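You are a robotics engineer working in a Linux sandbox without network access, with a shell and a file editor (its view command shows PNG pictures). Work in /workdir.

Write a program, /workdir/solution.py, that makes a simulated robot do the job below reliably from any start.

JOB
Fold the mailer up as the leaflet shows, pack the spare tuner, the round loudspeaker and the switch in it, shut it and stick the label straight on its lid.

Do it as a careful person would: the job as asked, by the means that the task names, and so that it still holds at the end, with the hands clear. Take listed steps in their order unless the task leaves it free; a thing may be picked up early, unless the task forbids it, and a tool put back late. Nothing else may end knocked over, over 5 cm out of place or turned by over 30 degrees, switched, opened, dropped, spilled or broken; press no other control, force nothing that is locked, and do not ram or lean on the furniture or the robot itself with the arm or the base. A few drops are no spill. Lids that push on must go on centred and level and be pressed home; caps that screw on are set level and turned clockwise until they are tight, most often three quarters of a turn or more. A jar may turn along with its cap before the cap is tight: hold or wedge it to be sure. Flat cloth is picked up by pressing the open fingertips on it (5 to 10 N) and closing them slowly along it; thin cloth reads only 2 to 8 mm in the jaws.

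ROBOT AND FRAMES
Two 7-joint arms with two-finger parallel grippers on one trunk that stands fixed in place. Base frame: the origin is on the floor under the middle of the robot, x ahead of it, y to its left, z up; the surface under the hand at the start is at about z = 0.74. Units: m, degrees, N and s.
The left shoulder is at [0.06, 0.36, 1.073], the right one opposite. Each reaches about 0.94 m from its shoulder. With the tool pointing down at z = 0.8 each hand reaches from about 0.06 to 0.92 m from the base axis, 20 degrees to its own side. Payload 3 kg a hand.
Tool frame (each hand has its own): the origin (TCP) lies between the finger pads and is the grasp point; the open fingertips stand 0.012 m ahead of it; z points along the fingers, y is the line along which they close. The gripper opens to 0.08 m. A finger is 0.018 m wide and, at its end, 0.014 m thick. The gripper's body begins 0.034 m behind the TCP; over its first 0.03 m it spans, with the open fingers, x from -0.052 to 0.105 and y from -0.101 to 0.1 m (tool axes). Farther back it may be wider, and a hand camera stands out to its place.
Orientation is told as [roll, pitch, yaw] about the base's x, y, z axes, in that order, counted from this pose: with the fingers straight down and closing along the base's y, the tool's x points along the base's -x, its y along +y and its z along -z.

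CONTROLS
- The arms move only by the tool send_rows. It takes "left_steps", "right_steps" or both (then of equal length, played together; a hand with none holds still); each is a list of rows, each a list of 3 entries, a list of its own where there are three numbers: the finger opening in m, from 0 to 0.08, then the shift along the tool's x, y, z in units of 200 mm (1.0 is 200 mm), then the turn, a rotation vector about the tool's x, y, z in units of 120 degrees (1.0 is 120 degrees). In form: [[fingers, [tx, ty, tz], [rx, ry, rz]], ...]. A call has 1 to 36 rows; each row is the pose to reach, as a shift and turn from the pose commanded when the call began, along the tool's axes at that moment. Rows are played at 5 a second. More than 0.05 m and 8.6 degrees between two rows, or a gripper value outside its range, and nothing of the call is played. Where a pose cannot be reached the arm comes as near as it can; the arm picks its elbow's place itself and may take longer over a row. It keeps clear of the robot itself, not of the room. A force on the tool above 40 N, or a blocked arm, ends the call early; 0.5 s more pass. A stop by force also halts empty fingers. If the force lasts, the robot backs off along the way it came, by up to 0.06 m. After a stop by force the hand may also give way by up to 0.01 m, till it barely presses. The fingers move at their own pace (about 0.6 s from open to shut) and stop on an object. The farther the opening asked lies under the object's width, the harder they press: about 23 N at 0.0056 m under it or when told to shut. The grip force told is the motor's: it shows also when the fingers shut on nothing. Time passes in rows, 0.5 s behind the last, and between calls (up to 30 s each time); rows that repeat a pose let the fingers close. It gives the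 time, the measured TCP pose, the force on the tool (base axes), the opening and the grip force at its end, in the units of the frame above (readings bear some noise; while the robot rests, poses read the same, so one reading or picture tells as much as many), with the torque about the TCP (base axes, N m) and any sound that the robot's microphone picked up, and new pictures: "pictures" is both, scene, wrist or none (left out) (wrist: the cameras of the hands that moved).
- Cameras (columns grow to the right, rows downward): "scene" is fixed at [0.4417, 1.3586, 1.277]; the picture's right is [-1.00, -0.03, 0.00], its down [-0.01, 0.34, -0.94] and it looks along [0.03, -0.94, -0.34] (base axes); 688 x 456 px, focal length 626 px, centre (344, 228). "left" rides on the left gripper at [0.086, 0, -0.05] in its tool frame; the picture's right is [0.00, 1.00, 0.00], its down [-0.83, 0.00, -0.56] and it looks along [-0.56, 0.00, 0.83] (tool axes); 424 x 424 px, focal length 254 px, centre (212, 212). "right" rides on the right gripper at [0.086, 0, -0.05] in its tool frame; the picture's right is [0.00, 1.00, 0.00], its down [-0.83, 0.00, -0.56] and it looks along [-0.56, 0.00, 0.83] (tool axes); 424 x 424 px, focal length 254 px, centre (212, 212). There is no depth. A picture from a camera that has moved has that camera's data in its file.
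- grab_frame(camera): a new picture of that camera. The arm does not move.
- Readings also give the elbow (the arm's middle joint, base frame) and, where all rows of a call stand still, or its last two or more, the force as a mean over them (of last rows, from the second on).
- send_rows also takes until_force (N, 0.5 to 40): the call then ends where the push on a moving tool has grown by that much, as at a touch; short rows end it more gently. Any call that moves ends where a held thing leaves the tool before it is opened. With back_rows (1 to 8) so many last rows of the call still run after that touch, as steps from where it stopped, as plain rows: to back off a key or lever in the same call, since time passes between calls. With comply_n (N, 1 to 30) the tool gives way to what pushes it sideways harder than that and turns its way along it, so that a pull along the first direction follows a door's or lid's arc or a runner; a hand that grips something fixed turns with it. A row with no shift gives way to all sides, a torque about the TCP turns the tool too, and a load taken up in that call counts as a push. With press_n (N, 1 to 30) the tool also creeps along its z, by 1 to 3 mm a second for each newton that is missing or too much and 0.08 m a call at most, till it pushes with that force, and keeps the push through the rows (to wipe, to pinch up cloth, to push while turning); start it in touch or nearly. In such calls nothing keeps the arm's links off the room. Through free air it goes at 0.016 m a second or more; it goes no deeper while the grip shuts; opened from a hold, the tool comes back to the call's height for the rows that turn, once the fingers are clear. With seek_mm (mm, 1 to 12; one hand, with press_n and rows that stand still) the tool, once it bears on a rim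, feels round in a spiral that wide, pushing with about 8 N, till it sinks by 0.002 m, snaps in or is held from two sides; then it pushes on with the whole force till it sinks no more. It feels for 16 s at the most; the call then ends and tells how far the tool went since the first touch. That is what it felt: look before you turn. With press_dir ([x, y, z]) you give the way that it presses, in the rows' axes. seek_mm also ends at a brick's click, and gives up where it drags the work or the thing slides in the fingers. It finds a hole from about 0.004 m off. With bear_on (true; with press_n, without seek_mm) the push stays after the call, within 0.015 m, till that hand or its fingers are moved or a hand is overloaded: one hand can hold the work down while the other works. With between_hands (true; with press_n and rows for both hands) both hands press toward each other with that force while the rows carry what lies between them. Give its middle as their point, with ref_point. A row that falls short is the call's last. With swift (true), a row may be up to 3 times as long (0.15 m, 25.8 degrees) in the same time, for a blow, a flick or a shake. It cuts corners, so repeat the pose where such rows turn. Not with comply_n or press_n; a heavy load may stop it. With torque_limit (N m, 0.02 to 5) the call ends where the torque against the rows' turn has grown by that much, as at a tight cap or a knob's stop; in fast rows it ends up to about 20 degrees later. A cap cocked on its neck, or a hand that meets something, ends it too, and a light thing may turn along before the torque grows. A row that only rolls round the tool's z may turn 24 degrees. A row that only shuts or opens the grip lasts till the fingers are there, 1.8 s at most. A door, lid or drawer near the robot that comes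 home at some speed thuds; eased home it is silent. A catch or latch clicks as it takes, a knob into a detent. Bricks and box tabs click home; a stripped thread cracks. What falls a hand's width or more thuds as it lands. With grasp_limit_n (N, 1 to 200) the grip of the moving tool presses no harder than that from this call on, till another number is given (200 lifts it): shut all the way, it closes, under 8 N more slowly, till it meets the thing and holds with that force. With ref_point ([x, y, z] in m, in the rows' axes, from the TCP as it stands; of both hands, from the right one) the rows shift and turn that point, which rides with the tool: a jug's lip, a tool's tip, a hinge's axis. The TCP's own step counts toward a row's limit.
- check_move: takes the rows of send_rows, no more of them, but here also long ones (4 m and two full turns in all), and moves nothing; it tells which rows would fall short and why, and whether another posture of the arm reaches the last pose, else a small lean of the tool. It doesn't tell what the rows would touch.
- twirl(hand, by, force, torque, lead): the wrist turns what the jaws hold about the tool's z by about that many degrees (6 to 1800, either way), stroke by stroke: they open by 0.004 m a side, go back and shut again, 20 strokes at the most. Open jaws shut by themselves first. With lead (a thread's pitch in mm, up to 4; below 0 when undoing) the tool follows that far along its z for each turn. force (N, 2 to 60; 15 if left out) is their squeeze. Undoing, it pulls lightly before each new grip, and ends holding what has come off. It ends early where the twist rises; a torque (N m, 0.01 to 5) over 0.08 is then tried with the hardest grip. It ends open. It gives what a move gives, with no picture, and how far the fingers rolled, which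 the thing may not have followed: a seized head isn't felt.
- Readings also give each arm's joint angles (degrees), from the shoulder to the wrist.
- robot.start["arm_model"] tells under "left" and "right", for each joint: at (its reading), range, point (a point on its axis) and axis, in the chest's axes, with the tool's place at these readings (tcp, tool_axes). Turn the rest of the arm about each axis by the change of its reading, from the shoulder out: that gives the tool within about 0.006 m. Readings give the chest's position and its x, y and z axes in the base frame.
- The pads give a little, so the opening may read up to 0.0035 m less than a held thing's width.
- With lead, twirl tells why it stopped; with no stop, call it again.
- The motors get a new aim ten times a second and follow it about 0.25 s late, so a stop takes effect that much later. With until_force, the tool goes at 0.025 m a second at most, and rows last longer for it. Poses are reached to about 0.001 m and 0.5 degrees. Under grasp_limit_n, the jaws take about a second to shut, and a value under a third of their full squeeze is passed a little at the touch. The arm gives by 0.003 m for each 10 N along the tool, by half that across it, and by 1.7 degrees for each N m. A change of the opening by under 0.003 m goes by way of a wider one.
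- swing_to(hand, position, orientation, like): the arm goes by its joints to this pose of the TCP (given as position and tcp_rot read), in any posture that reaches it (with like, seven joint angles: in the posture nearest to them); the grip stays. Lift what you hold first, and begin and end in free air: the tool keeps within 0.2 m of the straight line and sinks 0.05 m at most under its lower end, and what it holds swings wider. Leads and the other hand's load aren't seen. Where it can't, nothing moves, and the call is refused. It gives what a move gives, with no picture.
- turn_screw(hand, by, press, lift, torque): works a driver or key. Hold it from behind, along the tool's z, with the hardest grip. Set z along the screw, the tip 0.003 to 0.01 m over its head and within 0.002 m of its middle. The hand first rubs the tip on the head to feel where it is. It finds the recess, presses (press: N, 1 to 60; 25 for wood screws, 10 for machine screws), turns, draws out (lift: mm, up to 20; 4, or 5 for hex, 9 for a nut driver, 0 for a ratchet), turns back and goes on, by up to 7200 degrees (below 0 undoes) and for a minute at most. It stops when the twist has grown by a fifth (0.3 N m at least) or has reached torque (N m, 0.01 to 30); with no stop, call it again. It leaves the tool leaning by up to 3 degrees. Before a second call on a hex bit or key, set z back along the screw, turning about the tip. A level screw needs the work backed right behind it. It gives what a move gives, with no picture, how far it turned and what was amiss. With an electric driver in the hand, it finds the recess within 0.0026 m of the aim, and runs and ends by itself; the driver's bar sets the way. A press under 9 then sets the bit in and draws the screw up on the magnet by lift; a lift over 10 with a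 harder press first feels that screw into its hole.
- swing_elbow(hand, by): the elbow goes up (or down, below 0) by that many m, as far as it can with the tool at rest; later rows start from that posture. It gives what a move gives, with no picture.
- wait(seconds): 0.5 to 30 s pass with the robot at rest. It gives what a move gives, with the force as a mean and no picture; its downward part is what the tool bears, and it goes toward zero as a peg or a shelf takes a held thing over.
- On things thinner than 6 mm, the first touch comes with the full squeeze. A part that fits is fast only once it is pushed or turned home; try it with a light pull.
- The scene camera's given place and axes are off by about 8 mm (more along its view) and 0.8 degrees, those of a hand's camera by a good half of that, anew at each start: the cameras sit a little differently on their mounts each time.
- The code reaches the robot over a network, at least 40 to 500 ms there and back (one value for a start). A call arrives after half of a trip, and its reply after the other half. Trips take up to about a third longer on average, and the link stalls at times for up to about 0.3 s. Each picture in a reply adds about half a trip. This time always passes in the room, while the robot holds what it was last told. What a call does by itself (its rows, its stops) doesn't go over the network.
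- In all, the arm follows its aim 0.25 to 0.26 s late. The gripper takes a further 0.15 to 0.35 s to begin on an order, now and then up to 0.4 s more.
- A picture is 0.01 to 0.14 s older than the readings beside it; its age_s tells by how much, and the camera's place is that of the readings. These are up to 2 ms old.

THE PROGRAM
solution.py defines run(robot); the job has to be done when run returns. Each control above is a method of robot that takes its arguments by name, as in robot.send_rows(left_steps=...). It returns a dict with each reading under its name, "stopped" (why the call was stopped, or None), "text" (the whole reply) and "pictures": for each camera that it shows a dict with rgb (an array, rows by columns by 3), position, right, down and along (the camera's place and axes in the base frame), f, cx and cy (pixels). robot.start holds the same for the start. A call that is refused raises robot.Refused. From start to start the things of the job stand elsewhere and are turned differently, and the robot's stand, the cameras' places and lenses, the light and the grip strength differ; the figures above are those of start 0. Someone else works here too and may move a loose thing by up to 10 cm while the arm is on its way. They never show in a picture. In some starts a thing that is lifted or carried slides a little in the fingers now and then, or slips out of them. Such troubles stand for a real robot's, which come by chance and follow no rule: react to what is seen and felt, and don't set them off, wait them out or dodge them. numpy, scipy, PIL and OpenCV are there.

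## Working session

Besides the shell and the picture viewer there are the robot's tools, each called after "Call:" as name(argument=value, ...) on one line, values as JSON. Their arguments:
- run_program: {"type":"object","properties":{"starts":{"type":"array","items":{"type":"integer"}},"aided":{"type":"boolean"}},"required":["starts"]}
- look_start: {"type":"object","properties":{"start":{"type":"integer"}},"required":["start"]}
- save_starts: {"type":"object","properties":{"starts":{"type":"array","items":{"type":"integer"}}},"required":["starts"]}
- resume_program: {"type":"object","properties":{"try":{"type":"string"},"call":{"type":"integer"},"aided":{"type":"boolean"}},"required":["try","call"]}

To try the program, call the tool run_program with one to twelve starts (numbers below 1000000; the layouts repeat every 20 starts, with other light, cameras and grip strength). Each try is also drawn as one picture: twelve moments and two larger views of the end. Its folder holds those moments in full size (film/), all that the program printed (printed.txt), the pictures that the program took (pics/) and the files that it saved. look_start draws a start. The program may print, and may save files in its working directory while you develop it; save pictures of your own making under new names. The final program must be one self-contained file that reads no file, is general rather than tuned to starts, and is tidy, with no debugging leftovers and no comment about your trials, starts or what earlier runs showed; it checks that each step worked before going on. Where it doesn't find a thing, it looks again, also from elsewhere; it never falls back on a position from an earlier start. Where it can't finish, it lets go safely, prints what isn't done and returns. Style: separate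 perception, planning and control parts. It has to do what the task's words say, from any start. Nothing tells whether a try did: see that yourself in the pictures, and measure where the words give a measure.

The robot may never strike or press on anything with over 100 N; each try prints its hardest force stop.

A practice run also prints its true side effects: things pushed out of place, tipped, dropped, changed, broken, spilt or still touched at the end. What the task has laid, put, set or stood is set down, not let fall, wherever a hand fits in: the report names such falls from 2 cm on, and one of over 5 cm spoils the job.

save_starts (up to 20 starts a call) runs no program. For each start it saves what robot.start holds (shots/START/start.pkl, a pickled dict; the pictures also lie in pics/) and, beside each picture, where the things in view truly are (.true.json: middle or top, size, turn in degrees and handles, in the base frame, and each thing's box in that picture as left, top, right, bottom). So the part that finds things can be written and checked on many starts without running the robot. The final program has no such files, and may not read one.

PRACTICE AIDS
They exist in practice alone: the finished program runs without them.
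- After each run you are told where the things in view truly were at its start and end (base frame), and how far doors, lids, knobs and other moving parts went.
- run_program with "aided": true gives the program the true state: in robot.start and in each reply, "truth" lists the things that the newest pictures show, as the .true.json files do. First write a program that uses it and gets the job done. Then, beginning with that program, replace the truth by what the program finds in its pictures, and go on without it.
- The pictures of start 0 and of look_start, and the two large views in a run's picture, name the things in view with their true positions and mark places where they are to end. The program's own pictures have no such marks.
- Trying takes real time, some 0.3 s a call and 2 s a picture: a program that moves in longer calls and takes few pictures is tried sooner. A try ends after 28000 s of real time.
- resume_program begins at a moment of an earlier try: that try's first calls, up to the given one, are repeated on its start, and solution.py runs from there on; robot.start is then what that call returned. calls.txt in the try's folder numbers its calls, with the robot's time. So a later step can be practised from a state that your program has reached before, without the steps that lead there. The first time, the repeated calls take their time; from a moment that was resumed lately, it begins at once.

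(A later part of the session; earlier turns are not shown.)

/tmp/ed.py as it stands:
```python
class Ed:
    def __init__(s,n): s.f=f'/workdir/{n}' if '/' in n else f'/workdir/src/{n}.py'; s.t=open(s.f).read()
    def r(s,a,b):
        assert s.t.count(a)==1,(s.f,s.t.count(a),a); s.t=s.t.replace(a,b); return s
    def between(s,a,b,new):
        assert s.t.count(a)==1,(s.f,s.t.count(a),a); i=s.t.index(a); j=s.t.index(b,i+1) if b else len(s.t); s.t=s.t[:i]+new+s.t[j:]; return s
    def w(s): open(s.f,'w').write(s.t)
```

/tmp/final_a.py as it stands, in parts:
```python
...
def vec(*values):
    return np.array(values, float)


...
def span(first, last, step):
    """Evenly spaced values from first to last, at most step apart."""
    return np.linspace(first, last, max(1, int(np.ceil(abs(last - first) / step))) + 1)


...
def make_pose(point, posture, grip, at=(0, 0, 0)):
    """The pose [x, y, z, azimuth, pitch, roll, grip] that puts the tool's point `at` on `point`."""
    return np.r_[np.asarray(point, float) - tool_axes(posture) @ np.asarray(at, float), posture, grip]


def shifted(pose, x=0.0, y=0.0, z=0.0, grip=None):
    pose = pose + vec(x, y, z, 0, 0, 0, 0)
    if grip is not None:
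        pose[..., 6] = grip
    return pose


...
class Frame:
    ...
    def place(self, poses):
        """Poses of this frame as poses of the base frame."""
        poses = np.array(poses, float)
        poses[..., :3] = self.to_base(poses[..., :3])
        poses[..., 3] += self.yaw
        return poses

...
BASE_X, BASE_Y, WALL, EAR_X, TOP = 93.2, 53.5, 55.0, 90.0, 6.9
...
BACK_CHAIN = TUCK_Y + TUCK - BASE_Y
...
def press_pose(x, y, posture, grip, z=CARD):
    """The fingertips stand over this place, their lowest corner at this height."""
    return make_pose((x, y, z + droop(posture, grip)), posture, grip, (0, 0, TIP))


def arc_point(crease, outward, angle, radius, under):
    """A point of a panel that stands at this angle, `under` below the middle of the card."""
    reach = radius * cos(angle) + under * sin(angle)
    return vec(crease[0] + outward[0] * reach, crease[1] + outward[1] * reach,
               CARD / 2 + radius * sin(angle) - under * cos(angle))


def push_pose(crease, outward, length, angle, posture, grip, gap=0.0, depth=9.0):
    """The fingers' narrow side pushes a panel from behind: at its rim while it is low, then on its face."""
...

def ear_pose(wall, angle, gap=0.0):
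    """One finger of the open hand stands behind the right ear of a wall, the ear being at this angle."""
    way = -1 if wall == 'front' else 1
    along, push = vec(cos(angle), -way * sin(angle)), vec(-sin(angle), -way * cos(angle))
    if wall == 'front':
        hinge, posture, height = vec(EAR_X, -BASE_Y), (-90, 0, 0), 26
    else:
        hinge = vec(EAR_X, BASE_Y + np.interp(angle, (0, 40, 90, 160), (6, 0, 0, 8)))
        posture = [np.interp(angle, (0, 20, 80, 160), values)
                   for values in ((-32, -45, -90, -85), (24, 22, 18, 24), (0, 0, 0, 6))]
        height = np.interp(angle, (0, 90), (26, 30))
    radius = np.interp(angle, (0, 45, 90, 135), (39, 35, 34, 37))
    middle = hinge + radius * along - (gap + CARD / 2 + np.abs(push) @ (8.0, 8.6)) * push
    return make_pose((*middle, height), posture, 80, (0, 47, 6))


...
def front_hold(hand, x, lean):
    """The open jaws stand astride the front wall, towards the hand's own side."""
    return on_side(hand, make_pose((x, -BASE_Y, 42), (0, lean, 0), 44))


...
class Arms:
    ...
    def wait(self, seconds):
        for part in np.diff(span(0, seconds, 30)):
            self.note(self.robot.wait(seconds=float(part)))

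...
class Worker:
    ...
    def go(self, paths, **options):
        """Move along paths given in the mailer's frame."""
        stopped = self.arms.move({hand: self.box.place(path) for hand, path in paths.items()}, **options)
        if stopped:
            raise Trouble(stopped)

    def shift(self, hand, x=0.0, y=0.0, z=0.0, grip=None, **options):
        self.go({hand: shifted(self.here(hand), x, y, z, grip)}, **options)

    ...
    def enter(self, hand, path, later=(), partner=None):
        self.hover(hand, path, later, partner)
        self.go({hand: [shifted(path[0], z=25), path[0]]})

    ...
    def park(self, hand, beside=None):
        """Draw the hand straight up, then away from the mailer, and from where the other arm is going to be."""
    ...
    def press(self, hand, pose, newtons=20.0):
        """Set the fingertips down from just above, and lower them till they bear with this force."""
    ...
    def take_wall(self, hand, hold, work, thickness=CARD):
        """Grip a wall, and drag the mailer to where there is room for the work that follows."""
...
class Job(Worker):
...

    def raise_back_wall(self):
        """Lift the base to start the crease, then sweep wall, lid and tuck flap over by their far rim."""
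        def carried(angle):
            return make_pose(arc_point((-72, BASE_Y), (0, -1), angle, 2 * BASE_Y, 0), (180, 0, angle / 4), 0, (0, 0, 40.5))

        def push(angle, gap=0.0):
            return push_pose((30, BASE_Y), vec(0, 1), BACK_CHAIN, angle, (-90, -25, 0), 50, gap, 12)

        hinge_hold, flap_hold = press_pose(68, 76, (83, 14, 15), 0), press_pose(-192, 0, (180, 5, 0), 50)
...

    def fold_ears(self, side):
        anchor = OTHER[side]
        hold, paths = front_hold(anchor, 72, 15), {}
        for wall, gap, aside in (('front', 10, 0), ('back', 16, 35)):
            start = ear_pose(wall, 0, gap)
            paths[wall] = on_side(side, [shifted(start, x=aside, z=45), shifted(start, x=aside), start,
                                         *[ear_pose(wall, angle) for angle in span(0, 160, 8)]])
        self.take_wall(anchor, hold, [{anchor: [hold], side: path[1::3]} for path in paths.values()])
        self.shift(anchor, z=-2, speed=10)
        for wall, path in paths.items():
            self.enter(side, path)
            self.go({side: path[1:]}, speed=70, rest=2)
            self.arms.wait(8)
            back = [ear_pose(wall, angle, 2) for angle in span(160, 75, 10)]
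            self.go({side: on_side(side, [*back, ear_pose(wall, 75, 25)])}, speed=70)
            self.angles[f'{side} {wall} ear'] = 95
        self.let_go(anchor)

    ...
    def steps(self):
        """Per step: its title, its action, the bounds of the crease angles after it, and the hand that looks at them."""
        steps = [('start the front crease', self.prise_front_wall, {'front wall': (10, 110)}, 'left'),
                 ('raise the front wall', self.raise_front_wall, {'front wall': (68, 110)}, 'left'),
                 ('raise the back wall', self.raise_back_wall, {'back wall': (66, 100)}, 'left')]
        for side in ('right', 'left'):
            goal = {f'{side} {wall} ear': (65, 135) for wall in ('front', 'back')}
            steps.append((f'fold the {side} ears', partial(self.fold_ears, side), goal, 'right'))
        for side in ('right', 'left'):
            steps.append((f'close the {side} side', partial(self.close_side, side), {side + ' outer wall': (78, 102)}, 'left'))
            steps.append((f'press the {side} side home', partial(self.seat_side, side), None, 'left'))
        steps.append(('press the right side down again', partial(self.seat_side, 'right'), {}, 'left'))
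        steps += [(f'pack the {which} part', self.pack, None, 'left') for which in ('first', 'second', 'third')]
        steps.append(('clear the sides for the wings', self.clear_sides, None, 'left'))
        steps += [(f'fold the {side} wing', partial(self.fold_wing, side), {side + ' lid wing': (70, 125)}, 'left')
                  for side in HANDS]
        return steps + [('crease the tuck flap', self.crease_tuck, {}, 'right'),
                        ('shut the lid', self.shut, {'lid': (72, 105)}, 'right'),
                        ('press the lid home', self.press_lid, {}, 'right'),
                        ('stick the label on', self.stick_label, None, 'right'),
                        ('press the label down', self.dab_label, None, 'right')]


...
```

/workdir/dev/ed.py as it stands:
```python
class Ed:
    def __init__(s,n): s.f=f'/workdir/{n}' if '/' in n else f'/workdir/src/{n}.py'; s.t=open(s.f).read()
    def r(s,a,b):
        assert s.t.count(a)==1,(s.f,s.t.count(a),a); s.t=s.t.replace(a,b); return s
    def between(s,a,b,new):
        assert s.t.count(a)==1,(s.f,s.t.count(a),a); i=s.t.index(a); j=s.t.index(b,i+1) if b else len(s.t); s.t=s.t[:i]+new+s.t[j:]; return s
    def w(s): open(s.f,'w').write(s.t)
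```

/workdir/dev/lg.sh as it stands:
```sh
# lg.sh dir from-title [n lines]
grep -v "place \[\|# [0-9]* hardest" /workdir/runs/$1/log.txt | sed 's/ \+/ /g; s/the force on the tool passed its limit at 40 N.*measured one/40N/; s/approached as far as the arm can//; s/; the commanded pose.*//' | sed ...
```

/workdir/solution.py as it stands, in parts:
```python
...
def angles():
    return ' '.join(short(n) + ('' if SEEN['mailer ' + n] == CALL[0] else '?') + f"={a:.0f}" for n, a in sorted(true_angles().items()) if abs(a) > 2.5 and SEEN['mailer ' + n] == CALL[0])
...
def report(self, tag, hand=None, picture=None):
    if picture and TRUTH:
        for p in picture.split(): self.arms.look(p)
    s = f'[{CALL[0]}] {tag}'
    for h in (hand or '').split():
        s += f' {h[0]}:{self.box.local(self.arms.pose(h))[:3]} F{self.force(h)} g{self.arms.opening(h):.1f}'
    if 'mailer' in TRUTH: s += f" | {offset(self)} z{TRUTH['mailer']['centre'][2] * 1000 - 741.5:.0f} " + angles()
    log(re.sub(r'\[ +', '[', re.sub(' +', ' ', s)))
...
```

```bash
cd /workdir; for s in 58 45 46 49; do echo "### $s"; W=130 sh dev/lg.sh 091_start$s 'raise the back' 60 | grep -v "posture\|base up\|split\|refused" | sed '/== fold the right/q' | head -20; done
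```

```text
### 58
== raise the back wall call 105 clock 243.5
[110] gripped l:[-71.3 -53.7 42.2] F[0.2 -0. -0.3] g2.7 | d(-0.7,0.2,0.4) z0 fw=90
[111] dragged l:[-72.4 -53.7 42.5] F[-0.1 -0.1 0.3] g2.7 | d(-1.9,0.4,0.2) z0 fw=90
[117] pressed r:[72. 78.2 16.9] F[3.8 -3.3 17.5] g0.2 | d(-1.9,0.0,0.2) z0 fw=90
[125] let go l:[-72. -48.1 101.4] F[-0.6 -0.3 -1.5] g79.9 | d(-1.9,5.6,0.1) z18 bw=19 fw=83
[135] pressed l:[-192.7 -0.1 15.4] F[-0.5 -6.6 19. ] g49.8 | d(-1.7,-0.3,0.3) z0 bw=19 fw=83
TROUBLE test of the retry [-44.7 50.8 52.2 127.5 -64.5 38.3 -64.9] [ 14.9 -43.5 0.3 160. 0.5 63.6 -0.5]
[145] LOCATED 0.92 d(-0.6,6.0,0.7) bw=19/19 BAD BOX
[152] gripped l:[-71.4 -53.3 42. ] F[0.2 -0.1 0.1] g2.4 | d(-1.1,1.0,0.6) z10 bw=19 fw=80
[153] dragged l:[-71.6 -53.8 41.7] F[-0.2 0.4 -0.4] g2.4 | d(-1.0,0.5,0.3) z10 bw=19 fw=80
[156] let go l:[-72. -47.4 102.1] F[-0.6 0.6 0. ] g79.7 | d(-1.0,4.1,0.8) z18 bw=19 fw=80
[165] pressed l:[-193. -0.1 15.3] F[-2.4 -4.9 19.4] g49.7 | d(-0.9,-1.8,0.1) z0 bw=19 fw=80
[169] 30 r:[30.3 237.6 105.9] F[0.4 0.7 0.1] g50.4 | d(-0.9,-1.9,0.0) z0 bw=29 l=4
[170] 146 r:[30.1 -93.6 119.5] F[-0.1 0.8 0.3] g50.2 | d(-0.9,-2.3,-0.1) z0 fw=80 l=13
[183] LOCATED 0.76 d(0.1,-2.4,-0.2) bw=80/86
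== fold the right ears call 183 clock 442.1
### 45
== raise the back wall call 84 clock 188.7
[89] gripped l:[-72.8 -53. 42.5] F[-0.1 -0.1 -0. ] g2.8 | d(0.6,0.3,-0.1) z0 fw=90
[90] dragged l:[-71.6 -53. 42.6] F[-0.2 -0.2 0.6] g2.8 | d(2.0,0.6,0.2) z0 fw=90
[96] pressed r:[71.1 78.3 16.9] F[1.6 -9.5 20.5] g0.1 | d(2.0,1.3,0.1) z0 fw=89
[104] let go l:[-72.3 -46.5 102.1] F[0.1 0.2 -0.6] g80.0 | d(1.8,4.6,-0.3) z18 bw=19 fw=83
[113] pressed l:[-193.4 0.8 15.6] F[-3.7 -3.1 17.6] g49.9 | d(1.6,-1.3,-0.1) z-0 bw=19 fw=83
TROUBLE test of the retry [ 26.2 28.3 11.7 140.1 -10. 9.3 -43.7] [ 27.7 -66. -45.5 158.2 -41.2 82.2 37.4]
[122] LOCATED 0.93 d(0.1,6.8,1.2) bw=19/19 BAD BOX
[128] gripped l:[-73.6 -53. 42.5] F[0.1 0. -0.1] g2.9 | d(0.1,1.1,0.3) z10 bw=18 fw=80
[129] dragged l:[-73.7 -54.2 41. ] F[0.5 0.4 -0.1] g2.9 | d(-0.4,0.3,0.5) z10 bw=18 fw=80
[132] let go l:[-74.5 -49.5 103.7] F[-0.1 -0. -0.8] g79.9 | d(-0.5,3.6,0.8) z18 bw=18 fw=81
[139] pressed l:[-193.2 0.2 15.6] F[-0.6 -6.8 20.3] g49.8 | d(-0.4,-1.8,0.2) z0 bw=18 fw=81
[143] 30 r:[30. 237.4 106.7] F[0.2 0.7 0. ] g49.4 | d(-0.4,-1.8,0.2) z0 bw=29 l=4
[144] 146 r:[27.9 -94.7 119.8] F[0. 0.4 1.4] g49.9 | d(-0.3,-2.1,0.1) z0 fw=81 l=13
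[158] LOCATED 0.87 d(-0.1,0.1,0.3) bw=80/82
== fold the right ears call 158 clock 374.4
### 46
== raise the back wall call 93 clock 199.5
[99] gripped l:[-70.7 -52.4 41.5] F[0.3 0.1 0.1] g2.7 | d(-0.5,1.1,-0.2) z0 fw=90
[100] dragged l:[-71. -52.9 42.7] F[0.6 0.4 0.6] g2.7 | d(-0.9,1.1,0.2) z0 fw=89
[105] pressed r:[70.8 78.1 16.7] F[1.3 -3.3 18.5] g0.1 | d(-0.9,1.2,0.3) z0 fw=89
[113] let go l:[-72.6 -47.6 100.2] F[-1.2 -0.5 -0.3] g79.8 | d(-2.4,6.2,0.1) z18 bw=19 fw=83
[122] pressed l:[-193.1 0.5 15.4] F[-2.2 -5.7 22.9] g50.1 | d(-2.2,0.3,0.5) z0 bw=19 fw=83
TROUBLE test of the retry [-37.2 48.6 54.1 136.3 -71.9 35.2 -45.6] [ 37.6 -56.7 -37.3 159.3 -31.8 74.2 28.4]
 # 123 stopped in row 3 (left hand): 40N
[132] LOCATED 0.95 d(-0.6,6.1,0.7) bw=19/18 BAD BOX
[138] gripped l:[-73.4 -53.3 42.4] F[-0.1 -0.2 0.2] g2.7 | d(-0.8,1.1,0.4) z10 bw=19 fw=79
[139] dragged l:[-72.6 -53.9 43. ] F[0.3 0.7 -0.3] g2.7 | d(0.2,0.3,0.3) z10 bw=19 fw=79
[142] let go l:[-73.6 -48.9 103. ] F[-1.1 0.4 0.5] g79.6 | d(0.1,3.8,0.7) z18 bw=19 fw=79
[149] pressed l:[-193.6 1. 15.7] F[0.8 -6. 19.9] g49.8 | d(0.2,-2.2,-0.1) z0 bw=19 fw=79
[153] 30 r:[30.4 237.5 106.8] F[-0.1 0.6 -0. ] g49.6 | d(-0.0,-2.2,-0.1) z0 bw=29 l=3
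[154] 146 r:[29.4 -93.4 118.4] F[-0.2 1.1 0.4] g49.6 | d(0.1,-2.4,-0.2) z0 fw=79 l=13
[168] LOCATED 0.89 d(-0.6,1.2,0.0) bw=80/80
== fold the right ears call 168 clock 386.0
### 49
== raise the back wall call 89 clock 204.7
[94] gripped l:[-74.2 -54.5 41.6] F[0.2 -0.1 0.2] g2.7 | d(0.3,-0.6,0.1) z0 fw=90
[95] dragged l:[-72.3 -54. 43.1] F[0.2 0.2 -0.1] g2.7 | d(2.2,-0.4,0.0) z2 fw=89
[101] pressed r:[71.2 78.8 16.8] F[2.9 -2.6 20.2] g0.0 | d(1.9,-0.0,0.3) z0 fw=89
[109] let go l:[-72.8 -47.9 101.5] F[0.3 -0. -0.3] g79.7 | d(2.5,-14.2,-0.2) z18 bw=19 fw=81
[119] pressed l:[-193. 0.4 15.7] F[1. -2.4 18.4] g49.6 | d(2.6,-18.7,0.2) z0 bw=19 fw=81
TROUBLE test of the retry [-39.9 50.1 52.8 130. -65.4 37.8 -67.4] [ 6.4 -38.6 0.5 156.9 0.5 61.8 -0.6]
[129] LOCATED 0.91 d(-0.1,6.1,1.5) bw=19/19 BAD BOX
[135] gripped l:[-72.4 -53.8 41. ] F[0. -0.1 0.1] g2.6 | d(0.2,0.4,0.3) z10 bw=19 fw=80
[136] dragged l:[-73.3 -53. 41.2] F[0.3 -0.2 -1.4] g2.6 | d(-0.2,1.0,0.2) z10 bw=19 fw=80
[139] let go l:[-73.6 -46.9 103.7] F[-0.2 0.3 0.3] g79.7 | d(-0.3,5.0,0.6) z18 bw=19 fw=80
[147] pressed l:[-193.2 -0.2 15.7] F[-4.4 -5.9 21.6] g49.6 | d(-0.1,-1.2,-0.1) z0 bw=19 fw=80
[151] 30 r:[30.1 236.9 104.9] F[0. 0.4 -0.1] g50.3 | d(-0.2,-1.5,-0.2) z0 bw=29 l=3
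[152] 146 r:[30.6 -93.6 118.6] F[-1. 0.3 0.7] g50.2 | d(-0.0,-1.8,-0.3) z0 fw=80 l=13
[166] LOCATED 0.82 d(0.3,-0.1,0.6) bw=80/81
== fold the right ears call 166 clock 394.6
```

```bash
cd /workdir; sed -n '/== raise the back/,/TROUBLE/p' runs/091_start49/log.txt | sed 's/ \+/ /g' | cut -c1-150 | head -30; sed -n 96,112p runs/091_start49/calls.txt | cut -c1-150; grep -n "  # " runs/091_start58/log.txt | cut -c1-120 | head
```

```text
== raise the back wall call 89 clock 204.7
 place [345. 60. 740. -80.] cost 1.3 crowd 0.1 [ 3.8 8292.2]
 place [ 330. -120. 740. -100.] cost 2.1 crowd 0.2 [2.8 2.6]
 place [ 390. 30. 740. -130.] cost 2.4 crowd 0.0 [1.1 0.7]
 posture left [ 45. -39. -1. 162. -1. 57. -38.] strain 4.9 [2.8 0.1 0. 0. 0. 0. 0.1 0.6 0. 0. ]
[94] gripped l:[-74.2 -54.5 41.6] F[0.2 -0.1 0.2] g2.7 | d(0.3,-0.6,0.1) z0 fw=90
[95] dragged l:[-72.3 -54. 43.1] F[0.2 0.2 -0.1] g2.7 | d(2.2,-0.4,0.0) z2 fw=89
[101] pressed r:[71.2 78.8 16.8] F[2.9 -2.6 20.2] g0.0 | d(1.9,-0.0,0.3) z0 fw=89
[102] base up l:[-70.9 -15.2 118. ] F[-3.6 -1.7 -1. ] g2.7 | d(1.7,19.4,-1.1) z38 bw=43 fw=58
[109] let go l:[-72.8 -47.9 101.5] F[0.3 -0. -0.3] g79.7 | d(2.5,-14.2,-0.2) z18 bw=19 fw=81
 split left 3
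[119] pressed l:[-193. 0.4 15.7] F[1. -2.4 18.4] g49.6 | d(2.6,-18.7,0.2) z0 bw=19 fw=81
TROUBLE test of the retry [-39.9 50.1 52.8 130. -65.4 37.8 -67.4] [ 6.4 -38.6 0.5 156.9 0.5 61.8 -0.6]
96 224.0 s swing_to
97 224.1 s check_move
98 226.1 s send_rows
99 228.8 s send_rows
100 230.4 s send_rows
101 231.8 s send_rows
102 234.8 s send_rows
103 245.5 s wait
104 247.5 s send_rows
105 248.5 s send_rows
106 250.5 s send_rows
107 252.7 s send_rows
108 253.7 s send_rows
109 253.8 s grab_frame
110 255.7 s send_rows
111 259.5 s swing_to
112 261.1 s send_rows
9:  # 40 stopped in row 6 (right hand): the force on the tool passed its limit at 40 N (the readings are from after the 
21:  # 56 stopped in row 2 (right hand): the force on the tool passed its limit at 40 N (the readings are from after the
35:  # 88 stopped in row 2 (right hand): the force on the tool passed its limit at 40 N (the readings are from after the
```

```bash
cd /workdir; cat > /tmp/e4.py <<'EOF'
exec(open('/workdir/dev/ed.py').read())
e=Ed('steps')
e.between("    def raise_back_wall(self):","    def fold_ears(self, side):",'''    def start_back_crease(self):
        """Lift the base by the front wall, while the other hand holds the back wall down."""
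        hold, tilt = press_pose(68, 76, (83, 14, 15), 0), [tilt_pose(angle) for angle in span(0, 45, 5)]
        self.take_wall('left', front_hold('left', 72, 0), [{'left': tilt[::3], 'right': [hold]}, back_sweep_work()])
        self.enter('right', [shifted(hold, z=6)])
        self.press('right', hold)
        self.go({'left': tilt}, speed=60, rest=2)
        self.report('base up', 'left')
        self.arms.wait(10)
        self.go({'left': tilt[:4:-1]}, speed=60, rest=2)
        self.shift('right', z=70)
        self.go({'left': tilt[4::-1]}, speed=60, rest=2)
        self.angles['back wall'] = 19
        self.leave_sprung_base()

    def leave_sprung_base(self):
        self.shift('left', grip=80, rest=4)
        self.shift('left', y=6, z=60)
        self.report('let go', 'left', 'scene')

    def raise_back_wall(self):
        """Sweep wall, lid and tuck flap over by their far rim; after a failure, do so at another place."""
        work, sweep = back_sweep_work(), [back_push_pose(angle) for angle in span(12, 146, 5)]
        if self.failed_at:
            self.take_wall('left', shifted(front_hold('left', 72, 0), grip=70), [work])
            self.leave_sprung_base()
        hold = work['left'][0]
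        self.park('right')
        self.enter('left', [shifted(hold, z=40), shifted(hold, z=6)], partner=self.box.place(work['right']))
        self.go({'left': shifted(hold, z=6)}, speed=25)
        self.press('left', hold)
        self.enter('right', work['right'])
        self.go({'right': sweep[:5]}, speed=30, rest=2)
        self.report('30', 'right')
        self.go({'right': sweep[5:]}, speed=100, rest=2)
        self.report('146', 'right')
        self.arms.wait(30)
        self.go({'right': sweep[:11:-1]}, speed=100, rest=2)
        self.shift('right', y=15, z=20)
        self.angles['back wall'] = 74

''')
e.r("""                 ('raise the back wall', self.raise""","""                 ('start the back crease', self.start_back_crease, {'back wall': (12, 100)}, 'left'),
                 ('raise the back wall', self.raise""")
e.w()
p=Ed('plan')
p.r('''def ear_pose(wall''','''def tilt_pose(angle):
    """The shut jaws carry the front wall, the base being tilted about the back crease by this angle."""
    return make_pose(arc_point((-72, BASE_Y), (0, -1), angle, 2 * BASE_Y, 0), (180, 0, angle / 4), 0, (0, 0, 40.5))


def back_push_pose(angle, gap=0.0):
    """The fingers push the tuck flap from behind, the back wall being at this angle."""
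    return push_pose((30, BASE_Y), vec(0, 1), BACK_CHAIN, angle, (-90, -25, 0), 50, gap, 12)


def back_sweep_work():
    """Where the left hand holds the left flap down, and the path on which the right one pushes the back wall over."""
    return {'left': [press_pose(-192, 0, (180, 5, 0), 50)],
            'right': [back_push_pose(12, 25), *[back_push_pose(angle) for angle in span(12, 146, 15)]]}


def ear_pose(wall''').w()
EOF
python /tmp/e4.py; python dev/final.py; cp solution.py /tmp/final_a.py
```

```text
once: []
unknown: set() set()
2047 lines; long: []
```

Call:
run_program(starts=[118,105,106,109])

```text
start 118: the program ran to its end; ended at 1681 s after 787 calls; force stops 5, the hardest at 40 N; side effects: none; picture: runs/092_start118/film.png
truly, at the start (base frame, m): mailer middle [0.438, 0.042, 0.741], turned -98.0 degrees; spare tuner middle [0.67, 0.503, 0.753], turned 65.0 degrees; mailer inside top [0.442, 0.041, 0.743], turned -98.0 degrees; round loudspeaker middle [0.64, 0.429, 0.757], turned -25.0 degrees; switch middle [0.608, 0.355, 0.755], turned -25.0 degrees; label middle [0.537, -0.276, 0.815], turned -89.0 degrees; mailer right lid wing middle [0.584, -0.082, 0.741], turned to 0.0 degrees (shut 90.0, open 0.0); mailer right back ear middle [0.501, -0.082, 0.741], turned to 0.0 degrees (shut 90.0, open 0.0); mailer lid middle [0.597, 0.019, 0.741], turned to -0.0 degrees (shut 90.0, open 0.0); mailer back wall middle [0.519, 0.03, 0.741], turned to -0.0 degrees (shut 90.0, open 0.0); label feeder middle [0.587, -0.276, 0.777], turned -89.0 degrees; mailer tuck flap middle [0.672, 0.009, 0.741], turned to -0.0 degrees (shut 90.0, open 0.0); mailer right outer wall middle [0.422, -0.078, 0.741], turned to -0.0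 degrees (shut 90.0, open 0.0); mailer right wall top middle [0.417, -0.109, 0.741], turned to 0.0 degrees (shut 90.0, open 0.0); mailer right inner wall middle [0.413, -0.139, 0.741], turned to 0.0 degrees (shut 90.0, open 0.0); order board middle [0.64, 0.429, 0.743], turned -25.0 degrees
truly, at the end (base frame, m): mailer middle [0.56, 0.151, 0.741], turned -89.0 degrees; label middle [0.559, 0.139, 0.796], turned -89.0 degrees; mailer lid middle [0.561, 0.151, 0.794], turned to 92.0 degrees (shut 90.0, open 0.0); mailer right wall top middle [0.561, 0.061, 0.796], turned to 91.0 degrees (shut 90.0, open 0.0); mailer left wall top middle [0.558, 0.242, 0.797], turned to 90.5 degrees (shut 90.0, open 0.0); mailer back wall middle [0.613, 0.152, 0.769], turned to 90.6 degrees (shut 90.0, open 0.0); mailer right lid wing middle [0.562, 0.071, 0.774], turned to 94.4 degrees (shut 90.0, open 0.0); mailer front wall middle [0.506, 0.15, 0.769], turned to 88.9 degrees (shut 90.0, open 0.0); mailer tuck flap middle [0.509, 0.151, 0.768], turned to 87.4 degrees (shut 90.0, open 0.0); mailer right inner wall middle [0.561, 0.065, 0.769], turned to 88.3 degrees (shut 90.0, open 0.0); mailer right outer wall middle [0.561, 0.058, 0.769], turned to 89.5 degrees (shut 90.0, open 0.0); mailer right front ear middle [0.531, 0.061, 0.768], turned to 89.4 degrees (shut 90.0, open 0.0); mailer left inner wall middle [0.558, 0.238, 0.769], turned to 88.8 degrees (shut 90.0, open 0.0); mailer left outer wall middle [0.558, 0.245, 0.769], turned to 89.5 degrees (shut 90.0, open 0.0); mailer left front ear middle [0.528, 0.241, 0.768], turned to 89.4 degrees (shut 90.0, open 0.0); label feeder middle [0.586, -0.276, 0.777], turned -89.0 degrees
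truly, parts that move: mailer right lid wing turns from 90 (shut) to 0 (open) degrees: 0 at the start, 0 to 162.6 on the way, 94.4 at the end; mailer right back ear turns from 90 (shut) to 0 (open) degrees: 0 at the start, -1.2 to 159 on the way, 89.5 at the end; mailer lid turns from 90 (shut) to 0 (open) degrees: -0 at the start, -1.4 to 92 on the way, 92 at the end; mailer back wall turns from 90 (shut) to 0 (open) degrees: -0 at the start, -0 to 91.4 on the way, 90.6 at the end; mailer tuck flap turns from 90 (shut) to 0 (open) degrees: -0 at the start, -0 to 112.7 on the way, 87.4 at the end; mailer right outer wall turns from 90 (shut) to 0 (open) degrees: -0 at the start, -0 to 90.7 on the way, 89.5 at the end; mailer right wall top turns from 90 (shut) to 0 (open) degrees: 0 at the start, 0 to 94 on the way, 91 at the end; mailer right inner wall turns from 90 (shut) to 0 (open) degrees: 0 at the start, 0 to 118.5 on the way, 88.3 at the end

start 105: the program ran to its end; ended at 1720 s after 746 calls; force stops 0; side effects: none; picture: runs/092_start105/film.png
truly, at the start (base frame, m): mailer middle [0.461, -0.034, 0.741], turned -64.0 degrees; spare tuner middle [0.737, 0.243, 0.753], turned -43.0 degrees; mailer inside top [0.464, -0.033, 0.743], turned -64.0 degrees; round loudspeaker middle [0.675, 0.293, 0.757], turned -133.0 degrees; switch middle [0.616, 0.347, 0.755], turned -133.0 degrees; label middle [0.522, -0.422, 0.815], turned -99.0 degrees; mailer right inner wall middle [0.541, -0.198, 0.741], turned to 0.0 degrees (shut 90.0, open 0.0); mailer right wall top middle [0.527, -0.171, 0.741], turned to 0.0 degrees (shut 90.0, open 0.0); mailer right outer wall middle [0.514, -0.143, 0.741], turned to -0.0 degrees (shut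 90.0, open 0.0); mailer right front ear middle [0.439, -0.171, 0.741], turned to -0.0 degrees (shut 90.0, open 0.0); mailer right back ear middle [0.582, -0.101, 0.741], turned to 0.0 degrees (shut 90.0, open 0.0); mailer front wall middle [0.388, -0.07, 0.741], turned to 0.0 degrees (shut 90.0, open 0.0); label feeder middle [0.571, -0.429, 0.777], turned -99.0 degrees; mailer right lid wing middle [0.65, -0.055, 0.741], turned to 0.0 degrees (shut 90.0, open 0.0); mailer back wall middle [0.533, 0.001, 0.741], turned to -0.0 degrees (shut 90.0, open 0.0); mailer left inner wall middle [0.38, 0.129, 0.741], turned to 0.0 degrees (shut 90.0, open 0.0)
truly, at the end (base frame, m): label middle [0.498, 0.089, 0.796], turned -89.0 degrees; mailer lid middle [0.5, 0.102, 0.794], turned to 91.7 degrees (shut 90.0, open 0.0); mailer right wall top middle [0.5, 0.012, 0.796], turned to 91.0 degrees (shut 90.0, open 0.0); mailer left wall top middle [0.497, 0.192, 0.796], turned to 90.9 degrees (shut 90.0, open 0.0); mailer back wall middle [0.552, 0.103, 0.769], turned to 90.9 degrees (shut 90.0, open 0.0); mailer right lid wing middle [0.501, 0.021, 0.774], turned to 93.4 degrees (shut 90.0, open 0.0); mailer front wall middle [0.445, 0.101, 0.769], turned to 88.9 degrees (shut 90.0, open 0.0); mailer tuck flap middle [0.448, 0.101, 0.768], turned to 87.8 degrees (shut 90.0, open 0.0); mailer right inner wall middle [0.5, 0.016, 0.769], turned to 88.3 degrees (shut 90.0, open 0.0); mailer right outer wall middle [0.5, 0.009, 0.769], turned to 89.5 degrees (shut 90.0, open 0.0); mailer left inner wall middle [0.497, 0.189, 0.769], turned to 88.3 degrees (shut 90.0, open 0.0); mailer left outer wall middle [0.497, 0.196, 0.769], turned to 89.5 degrees (shut 90.0, open 0.0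); label feeder middle [0.571, -0.429, 0.777], turned -99.0 degrees; order board middle [0.675, 0.293, 0.743], turned -133.0 degrees
truly, parts that move: mailer right inner wall turns from 90 (shut) to 0 (open) degrees: 0 at the start, 0 to 118.6 on the way, 88.3 at the end; mailer right wall top turns from 90 (shut) to 0 (open) degrees: 0 at the start, 0 to 94 on the way, 91 at the end; mailer right outer wall turns from 90 (shut) to 0 (open) degrees: -0 at the start, -0 to 90.6 on the way, 89.5 at the end; mailer right front ear turns from 90 (shut) to 0 (open) degrees: -0 at the start, -7.1 to 161.5 on the way, 89.5 at the end; mailer right back ear turns from 90 (shut) to 0 (open) degrees: 0 at the start, -1.2 to 162 on the way, 89.5 at the end; mailer front wall turns from 90 (shut) to 0 (open) degrees: 0 at the start, 0 to 139.8 on the way, 88.9 at the end; mailer right lid wing turns from 90 (shut) to 0 (open) degrees: 0 at the start, 0 to 158.2 on the way, 93.4 at the end; mailer back wall turns from 90 (shut) to 0 (open) degrees: -0 at the start, -0.1 to 91.4 on the way, 90.9 at the end

start 106: the program ran to its end; ended at 2006 s after 899 calls; force stops 1, the hardest at 40 N; side effects: none; picture: runs/092_start106/film.png
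truly, at the start (base frame, m): mailer middle [0.381, -0.037, 0.741], turned -117.0 degrees; spare tuner middle [0.29, 0.207, 0.753], turned -135.0 degrees; round loudspeaker middle [0.344, 0.266, 0.757], turned 135.0 degrees; switch middle [0.4, 0.323, 0.755], turned 135.0 degrees; label middle [0.424, -0.388, 0.815], turned -81.0 degrees; mailer leaflet middle [0.733, -0.047, 0.873], turned -79.0 degrees; mailer tuck flap middle [0.591, -0.144, 0.741], turned to -0.0 degrees (shut 90.0, open 0.0); mailer lid middle [0.523, -0.11, 0.741], turned to -0.0 degrees (shut 90.0, open 0.0); mailer left lid wing middle [0.571, -0.02, 0.741], turned to 0.0 degrees (shut 90.0, open 0.0); mailer right lid wing middle [0.478, -0.201, 0.741], turned to 0.0 degrees (shut 90.0, open 0.0); mailer left inner wall middle [0.464, 0.125, 0.741], turned to 0.0 degrees (shut 90.0, open 0.0); mailer left wall top middle [0.45, 0.098, 0.741], turned to 0.0 degrees (shut 90.0, open 0.0); order board middle [0.344, 0.266, 0.743], turned 135.0 degrees; mailer back wall middle [0.453, -0.074, 0.741], turned to -0.0 degrees (shut 90.0, open 0.0); label feeder middle [0.474, -0.38, 0.777], turned -81.0 degrees; mailer left outer wall middle [0.436, 0.071, 0.741], turned to -0.0 degrees (shut 90.0, open 0.0)
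truly, at the end (base frame, m): label middle [0.486, -0.002, 0.796], turned -89.0 degrees; mailer lid middle [0.485, 0.013, 0.794], turned to 91.4 degrees (shut 90.0, open 0.0); mailer right wall top middle [0.486, -0.078, 0.796], turned to 91.2 degrees (shut 90.0, open 0.0); mailer left wall top middle [0.483, 0.103, 0.796], turned to 92.1 degrees (shut 90.0, open 0.0); mailer back wall middle [0.538, 0.014, 0.769], turned to 91.1 degrees (shut 90.0, open 0.0); mailer right lid wing middle [0.487, -0.068, 0.774], turned to 92.9 degrees (shut 90.0, open 0.0); mailer front wall middle [0.431, 0.012, 0.769], turned to 88.9 degrees (shut 90.0, open 0.0); mailer tuck flap middle [0.434, 0.012, 0.768], turned to 88.1 degrees (shut 90.0, open 0.0); mailer right inner wall middle [0.486, -0.074, 0.769], turned to 88.1 degrees (shut 90.0, open 0.0); mailer right outer wall middle [0.486, -0.081, 0.769], turned to 89.5 degrees (shut 90.0, open 0.0); mailer right front ear middle [0.456, -0.078, 0.768], turned to 89.5 degrees (shut 90.0, open 0.0); mailer left inner wall middle [0.484, 0.099, 0.769], turned to 87.2 degrees (shut 90.0, open 0.0); mailer left outer wall middle [0.483, 0.106, 0.769], turned to 89.5 degrees (shut 90.0, open 0.0); label feeder middle [0.472, -0.38, 0.777], turned -81.0 degrees; mailer leaflet middle [0.735, -0.049, 0.873], turned -79.0 degrees; order board middle [0.344, 0.266, 0.743], turned 135.0 degrees
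truly, parts that move: mailer tuck flap turns from 90 (shut) to 0 (open) degrees: -0 at the start, -0.5 to 111.5 on the way, 88.1 at the end; mailer lid turns from 90 (shut) to 0 (open) degrees: -0 at the start, -4.5 to 91.5 on the way, 91.4 at the end; mailer left lid wing turns from 90 (shut) to 0 (open) degrees: 0 at the start, 0 to 161.4 on the way, 94.1 at the end; mailer right lid wing turns from 90 (shut) to 0 (open) degrees: 0 at the start, 0 to 158.5 on the way, 92.9 at the end; mailer left inner wall turns from 90 (shut) to 0 (open) degrees: 0 at the start, 0 to 99.1 on the way, 87.2 at the end; mailer left wall top turns from 90 (shut) to 0 (open) degrees: 0 at the start, -0.2 to 99.3 on the way, 92.1 at the end; mailer back wall turns from 90 (shut) to 0 (open) degrees: -0 at the start, -0.1 to 91.4 on the way, 91.1 at the end; mailer left outer wall turns from 90 (shut) to 0 (open) degrees: -0 at the start, -0 to 90.5 on the way, 89.5 at the end
close the left side: not as it should be: left outer wall
pack the first part: the left hand does not hold the switch
pack the third part: the right hand does not hold the tuner

start 109: the program ran to its end; ended at 1115 s after 488 calls; force stops 18, the hardest at 47 N; side effects: none; picture: runs/092_start109/film.png
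truly, at the start (base frame, m): mailer middle [0.345, 0.073, 0.741], turned -83.0 degrees; spare tuner middle [0.432, 0.495, 0.753], turned 65.0 degrees; mailer inside top [0.349, 0.074, 0.743], turned -83.0 degrees; round loudspeaker middle [0.402, 0.42, 0.757], turned -25.0 degrees; switch middle [0.369, 0.347, 0.755], turned -25.0 degrees; label middle [0.432, -0.363, 0.815], turned -104.0 degrees; mailer right lid wing middle [0.517, -0.009, 0.741], turned to 0.0 degrees (shut 90.0, open 0.0); mailer right back ear middle [0.438, -0.03, 0.741], turned to 0.0 degrees (shut 90.0, open 0.0); mailer lid middle [0.504, 0.092, 0.741], turned to -0.0 degrees (shut 90.0, open 0.0); mailer back wall middle [0.426, 0.083, 0.741], turned to -0.0 degrees (shut 90.0, open 0.0); mailer tuck flap middle [0.579, 0.102, 0.741], turned to -0.0 degrees (shut 90.0, open 0.0); mailer right outer wall middle [0.36, -0.047, 0.741], turned to -0.0 degrees (shut 90.0, open 0.0); mailer right wall top middle [0.363, -0.078, 0.741], turned to 0.0 degrees (shut 90.0, open 0.0); mailer right inner wall middle [0.367, -0.108, 0.741], turned to 0.0 degrees (shut 90.0, open 0.0); mailer left lid wing middle [0.493, 0.194, 0.741], turned to 0.0 degrees (shut 90.0, open 0.0); order board middle [0.402, 0.42, 0.743], turned -25.0 degrees
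truly, at the end (base frame, m): mailer middle [0.542, 0.121, 0.741], turned -130.0 degrees; spare tuner middle [0.432, 0.495, 0.753], turned 65.0 degrees; mailer inside top [0.545, 0.118, 0.743], turned -130.0 degrees; round loudspeaker middle [0.402, 0.42, 0.757], turned -25.0 degrees; switch middle [0.369, 0.347, 0.755], turned -25.0 degrees; label middle [0.432, -0.363, 0.815], turned -104.0 degrees; mailer tuck flap middle [0.614, 0.061, 0.92], turned to 0.9 degrees (shut 90.0, open 0.0); mailer left lid wing middle [0.667, 0.15, 0.847], turned to 0.3 degrees (shut 90.0, open 0.0); mailer lid middle [0.601, 0.071, 0.846], turned to -0.2 degrees (shut 90.0, open 0.0); mailer left front ear middle [0.572, 0.217, 0.773], turned to 81.7 degrees (shut 90.0, open 0.0); mailer right lid wing middle [0.536, -0.007, 0.847], turned to 0.4 degrees (shut 90.0, open 0.0); mailer left back ear middle [0.627, 0.166, 0.772], turned to 92.6 degrees (shut 90.0, open 0.0); mailer front wall middle [0.495, 0.159, 0.768], turned to 74.5 degrees (shut 90.0, open 0.0); mailer right inner wall middle [0.476, 0.041, 0.809], turned to 7.5 degrees (shut 90.0, open 0.0); label feeder middle [0.481, -0.375, 0.777], turned -104.0 degrees; mailer back wall middle [0.588, 0.082, 0.769], turned to 77.4 degrees (shut 90.0, open 0.0)
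truly, parts that move: mailer right lid wing turns from 90 (shut) to 0 (open) degrees: 0 at the start, 0 to 0.7 on the way, 0.4 at the end; mailer right back ear turns from 90 (shut) to 0 (open) degrees: 0 at the start, -1.2 to 158.7 on the way, 93.8 at the end; mailer lid turns from 90 (shut) to 0 (open) degrees: -0 at the start, -0.2 to 12.9 on the way, -0.2 at the end; mailer back wall turns from 90 (shut) to 0 (open) degrees: -0 at the start, -0.1 to 89 on the way, 77.4 at the end; mailer tuck flap turns from 90 (shut) to 0 (open) degrees: -0 at the start, -0 to 2.4 on the way, 0.9 at the end; mailer right outer wall turns from 90 (shut) to 0 (open) degrees: -0 at the start, -0 to 90.5 on the way, 51.9 at the end; mailer right wall top turns from 90 (shut) to 0 (open) degrees: 0 at the start, 0 to 114.3 on the way, 76.9 at the end; mailer right inner wall turns from 90 (shut) to 0 (open) degrees: 0 at the start, -14.8 to 122.3 on the way, 7.5 at the end
close the right side: not as it should be: right outer wall
close the right side: stopped in row 9 (right hand): the force on the tool passed its limit at 44 N (the readings are from after the stop); the commanded pose is now the measured one
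close the right side: stopped in row 9 (right hand): the force on the tool passed its limit at 44 N (the readings are from after the stop); the commanded pose is now the measured one
close the right side: stopped in row 10 (right hand): the force on the tool passed its limit at 46 N (the readings are from after the stop); the commanded pose is now the measured one
close the right side: stopped in row 10 (right hand): the force on the tool passed its limit at 44 N (the readings are from after the stop); the commanded pose is now the measured one
close the right side: stopped in row 9 (right hand): the force on the tool passed its limit at 46 N (the readings are from after the stop); the commanded pose is now the measured one
stopped, as six attempts failed; not done: close the right side, press the right side home, close the left side, press the left side home, press the right side down again, pack the first part, pack the second part, pack the third part, clear the sides for the wings, fold the left wing, fold the right wing, crease the tuck flap, shut the lid, press the lid home, stick the label on, press the label down
```

```bash
cd /workdir; ls runs | tail -4; ls runs/092_start118 runs/092_start118/film; ls runs/092_start118/pics | wc -l
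```

```text
092_start105
092_start106
092_start109
092_start118
runs/092_start118:
calls.txt
film
film.png
pics
printed.txt
solution.py

runs/092_start118/film:
00_0s.png
01_48s.png
02_100s.png
03_149s.png
04_237s.png
05_397s.png
06_558s.png
07_855s.png
08_1002s.png
09_1172s.png
10_1446s.png
11_1681s.png
126
```

View /workdir/runs/092_start109/film.png

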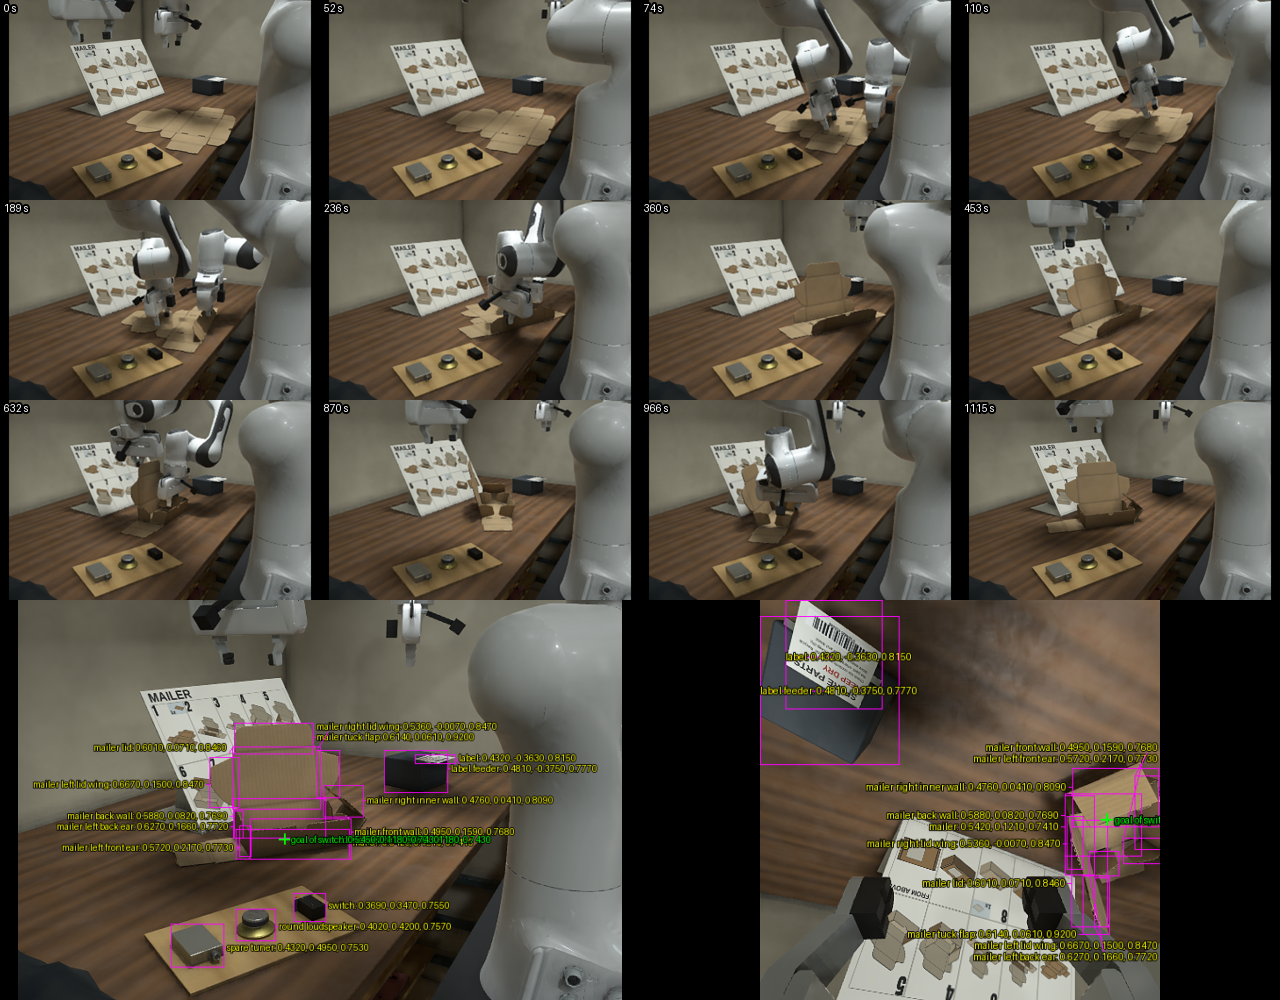

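```bash
cd /workdir; ls runs/092_start109/film; ls runs/092_start109/pics | grep png | tr '\n' ' '; echo; grep -n "stop\|click" runs/092_start109/calls.txt | head -10; sed -n 225,300p runs/092_start109/calls.txt | awk '{printf "%s:%s:%s  ", $1,$2,$4}'
```

```text
00_0s.png
01_52s.png
02_74s.png
03_110s.png
04_189s.png
05_236s.png
06_360s.png
07_453s.png
08_632s.png
09_870s.png
10_966s.png
11_1115s.png
000_left.png 000_right.png 000_scene.png 003_left.png 008_right.png 011_left.png 015_left.png 018_left.png 023_right.png 027_right.png 030_right.png 081_left.png 085_left.png 113_left.png 117_left.png 147_left.png 150_left.png 177_left.png 180_left.png 215_right.png 219_right.png 256_right.png 259_right.png 325_left.png 328_left.png 369_left.png 372_left.png 409_left.png 412_left.png 452_left.png 455_left.png 495_left.png 499_left.png 537_left.png 540_left.png 
225:552.0:send_rows  226:554.2:send_rows  227:559.0:send_rows  228:569.6:wait  229:574.7:send_rows  230:576.3:send_rows  231:577.3:send_rows  232:579.0:send_rows  233:581.1:swing_to  234:584.5:swing_to  235:584.6:check_move  236:586.5:send_rows  237:587.7:send_rows  238:589.8:send_rows  239:590.8:send_rows  240:592.6:swing_to  241:592.8:check_move  242:594.8:send_rows  243:599.7:send_rows  244:602.5:send_rows  245:609.1:wait  246:612.0:send_rows  247:616.6:wait  248:618.3:send_rows  249:620.3:send_rows  250:621.3:send_rows  251:623.0:send_rows  252:625.3:swing_to  253:625.5:check_move  254:626.7:send_rows  255:630.5:send_rows  256:632.1:send_rows  257:634.8:send_rows  258:636.8:send_rows  259:638.8:send_rows  260:641.0:send_rows  261:642.9:send_rows  262:644.9:send_rows  263:646.7:send_rows  264:648.5:send_rows  265:650.4:send_rows  266:652.0:send_rows  267:653.6:send_rows  268:655.2:send_rows  269:656.8:send_rows  270:658.5:send_rows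  271:659.5:send_rows  272:662.5:send_rows  273:663.6:send_rows  274:664.6:send_rows  275:665.6:send_rows  276:668.3:swing_to  277:670.1:send_rows  278:672.1:swing_to  279:674.4:swing_to  280:676.2:send_rows  281:677.3:wait  282:677.5:grab_frame  283:681.0:swing_to  284:682.1:wait  285:682.2:grab_frame  286:687.5:swing_to  287:689.6:swing_to  288:689.7:check_move  289:691.5:send_rows  290:692.7:send_rows  291:694.7:send_rows  292:697.8:send_rows  293:699.4:send_rows  294:700.5:send_rows  295:702.1:send_rows  296:704.3:swing_to  297:707.3:swing_to  298:709.7:swing_to  299:711.6:swing_to  300:711.7:check_move  
```

```bash
cd /workdir; python -c "
from PIL import Image
d='runs/092_start109/'
ims=[Image.open(d+'pics/'+n+'.png').convert('RGB') for n in ('215_right','219_right','256_right','259_right','325_left','328_left')]
W=Image.new('RGB',(1590,1060))
for k,i in enumerate(ims): W.paste(i.crop((50,0,374,324)).resize((530,530),Image.LANCZOS),(k%3*530,k//3*530))
W.save('/tmp/v.png')
"; cat runs/092_start109/printed.txt | cut -c1-100
```

```text
close the right side: not as it should be: right outer wall
close the right side: stopped in row 9 (right hand): the force on the tool passed its limit at 44 N 
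close the right side: stopped in row 9 (right hand): the force on the tool passed its limit at 44 N 
close the right side: stopped in row 10 (right hand): the force on the tool passed its limit at 46 N
close the right side: stopped in row 10 (right hand): the force on the tool passed its limit at 44 N
close the right side: stopped in row 9 (right hand): the force on the tool passed its limit at 46 N 
stopped, as six attempts failed; not done: close the right side, press the right side home, close th
```

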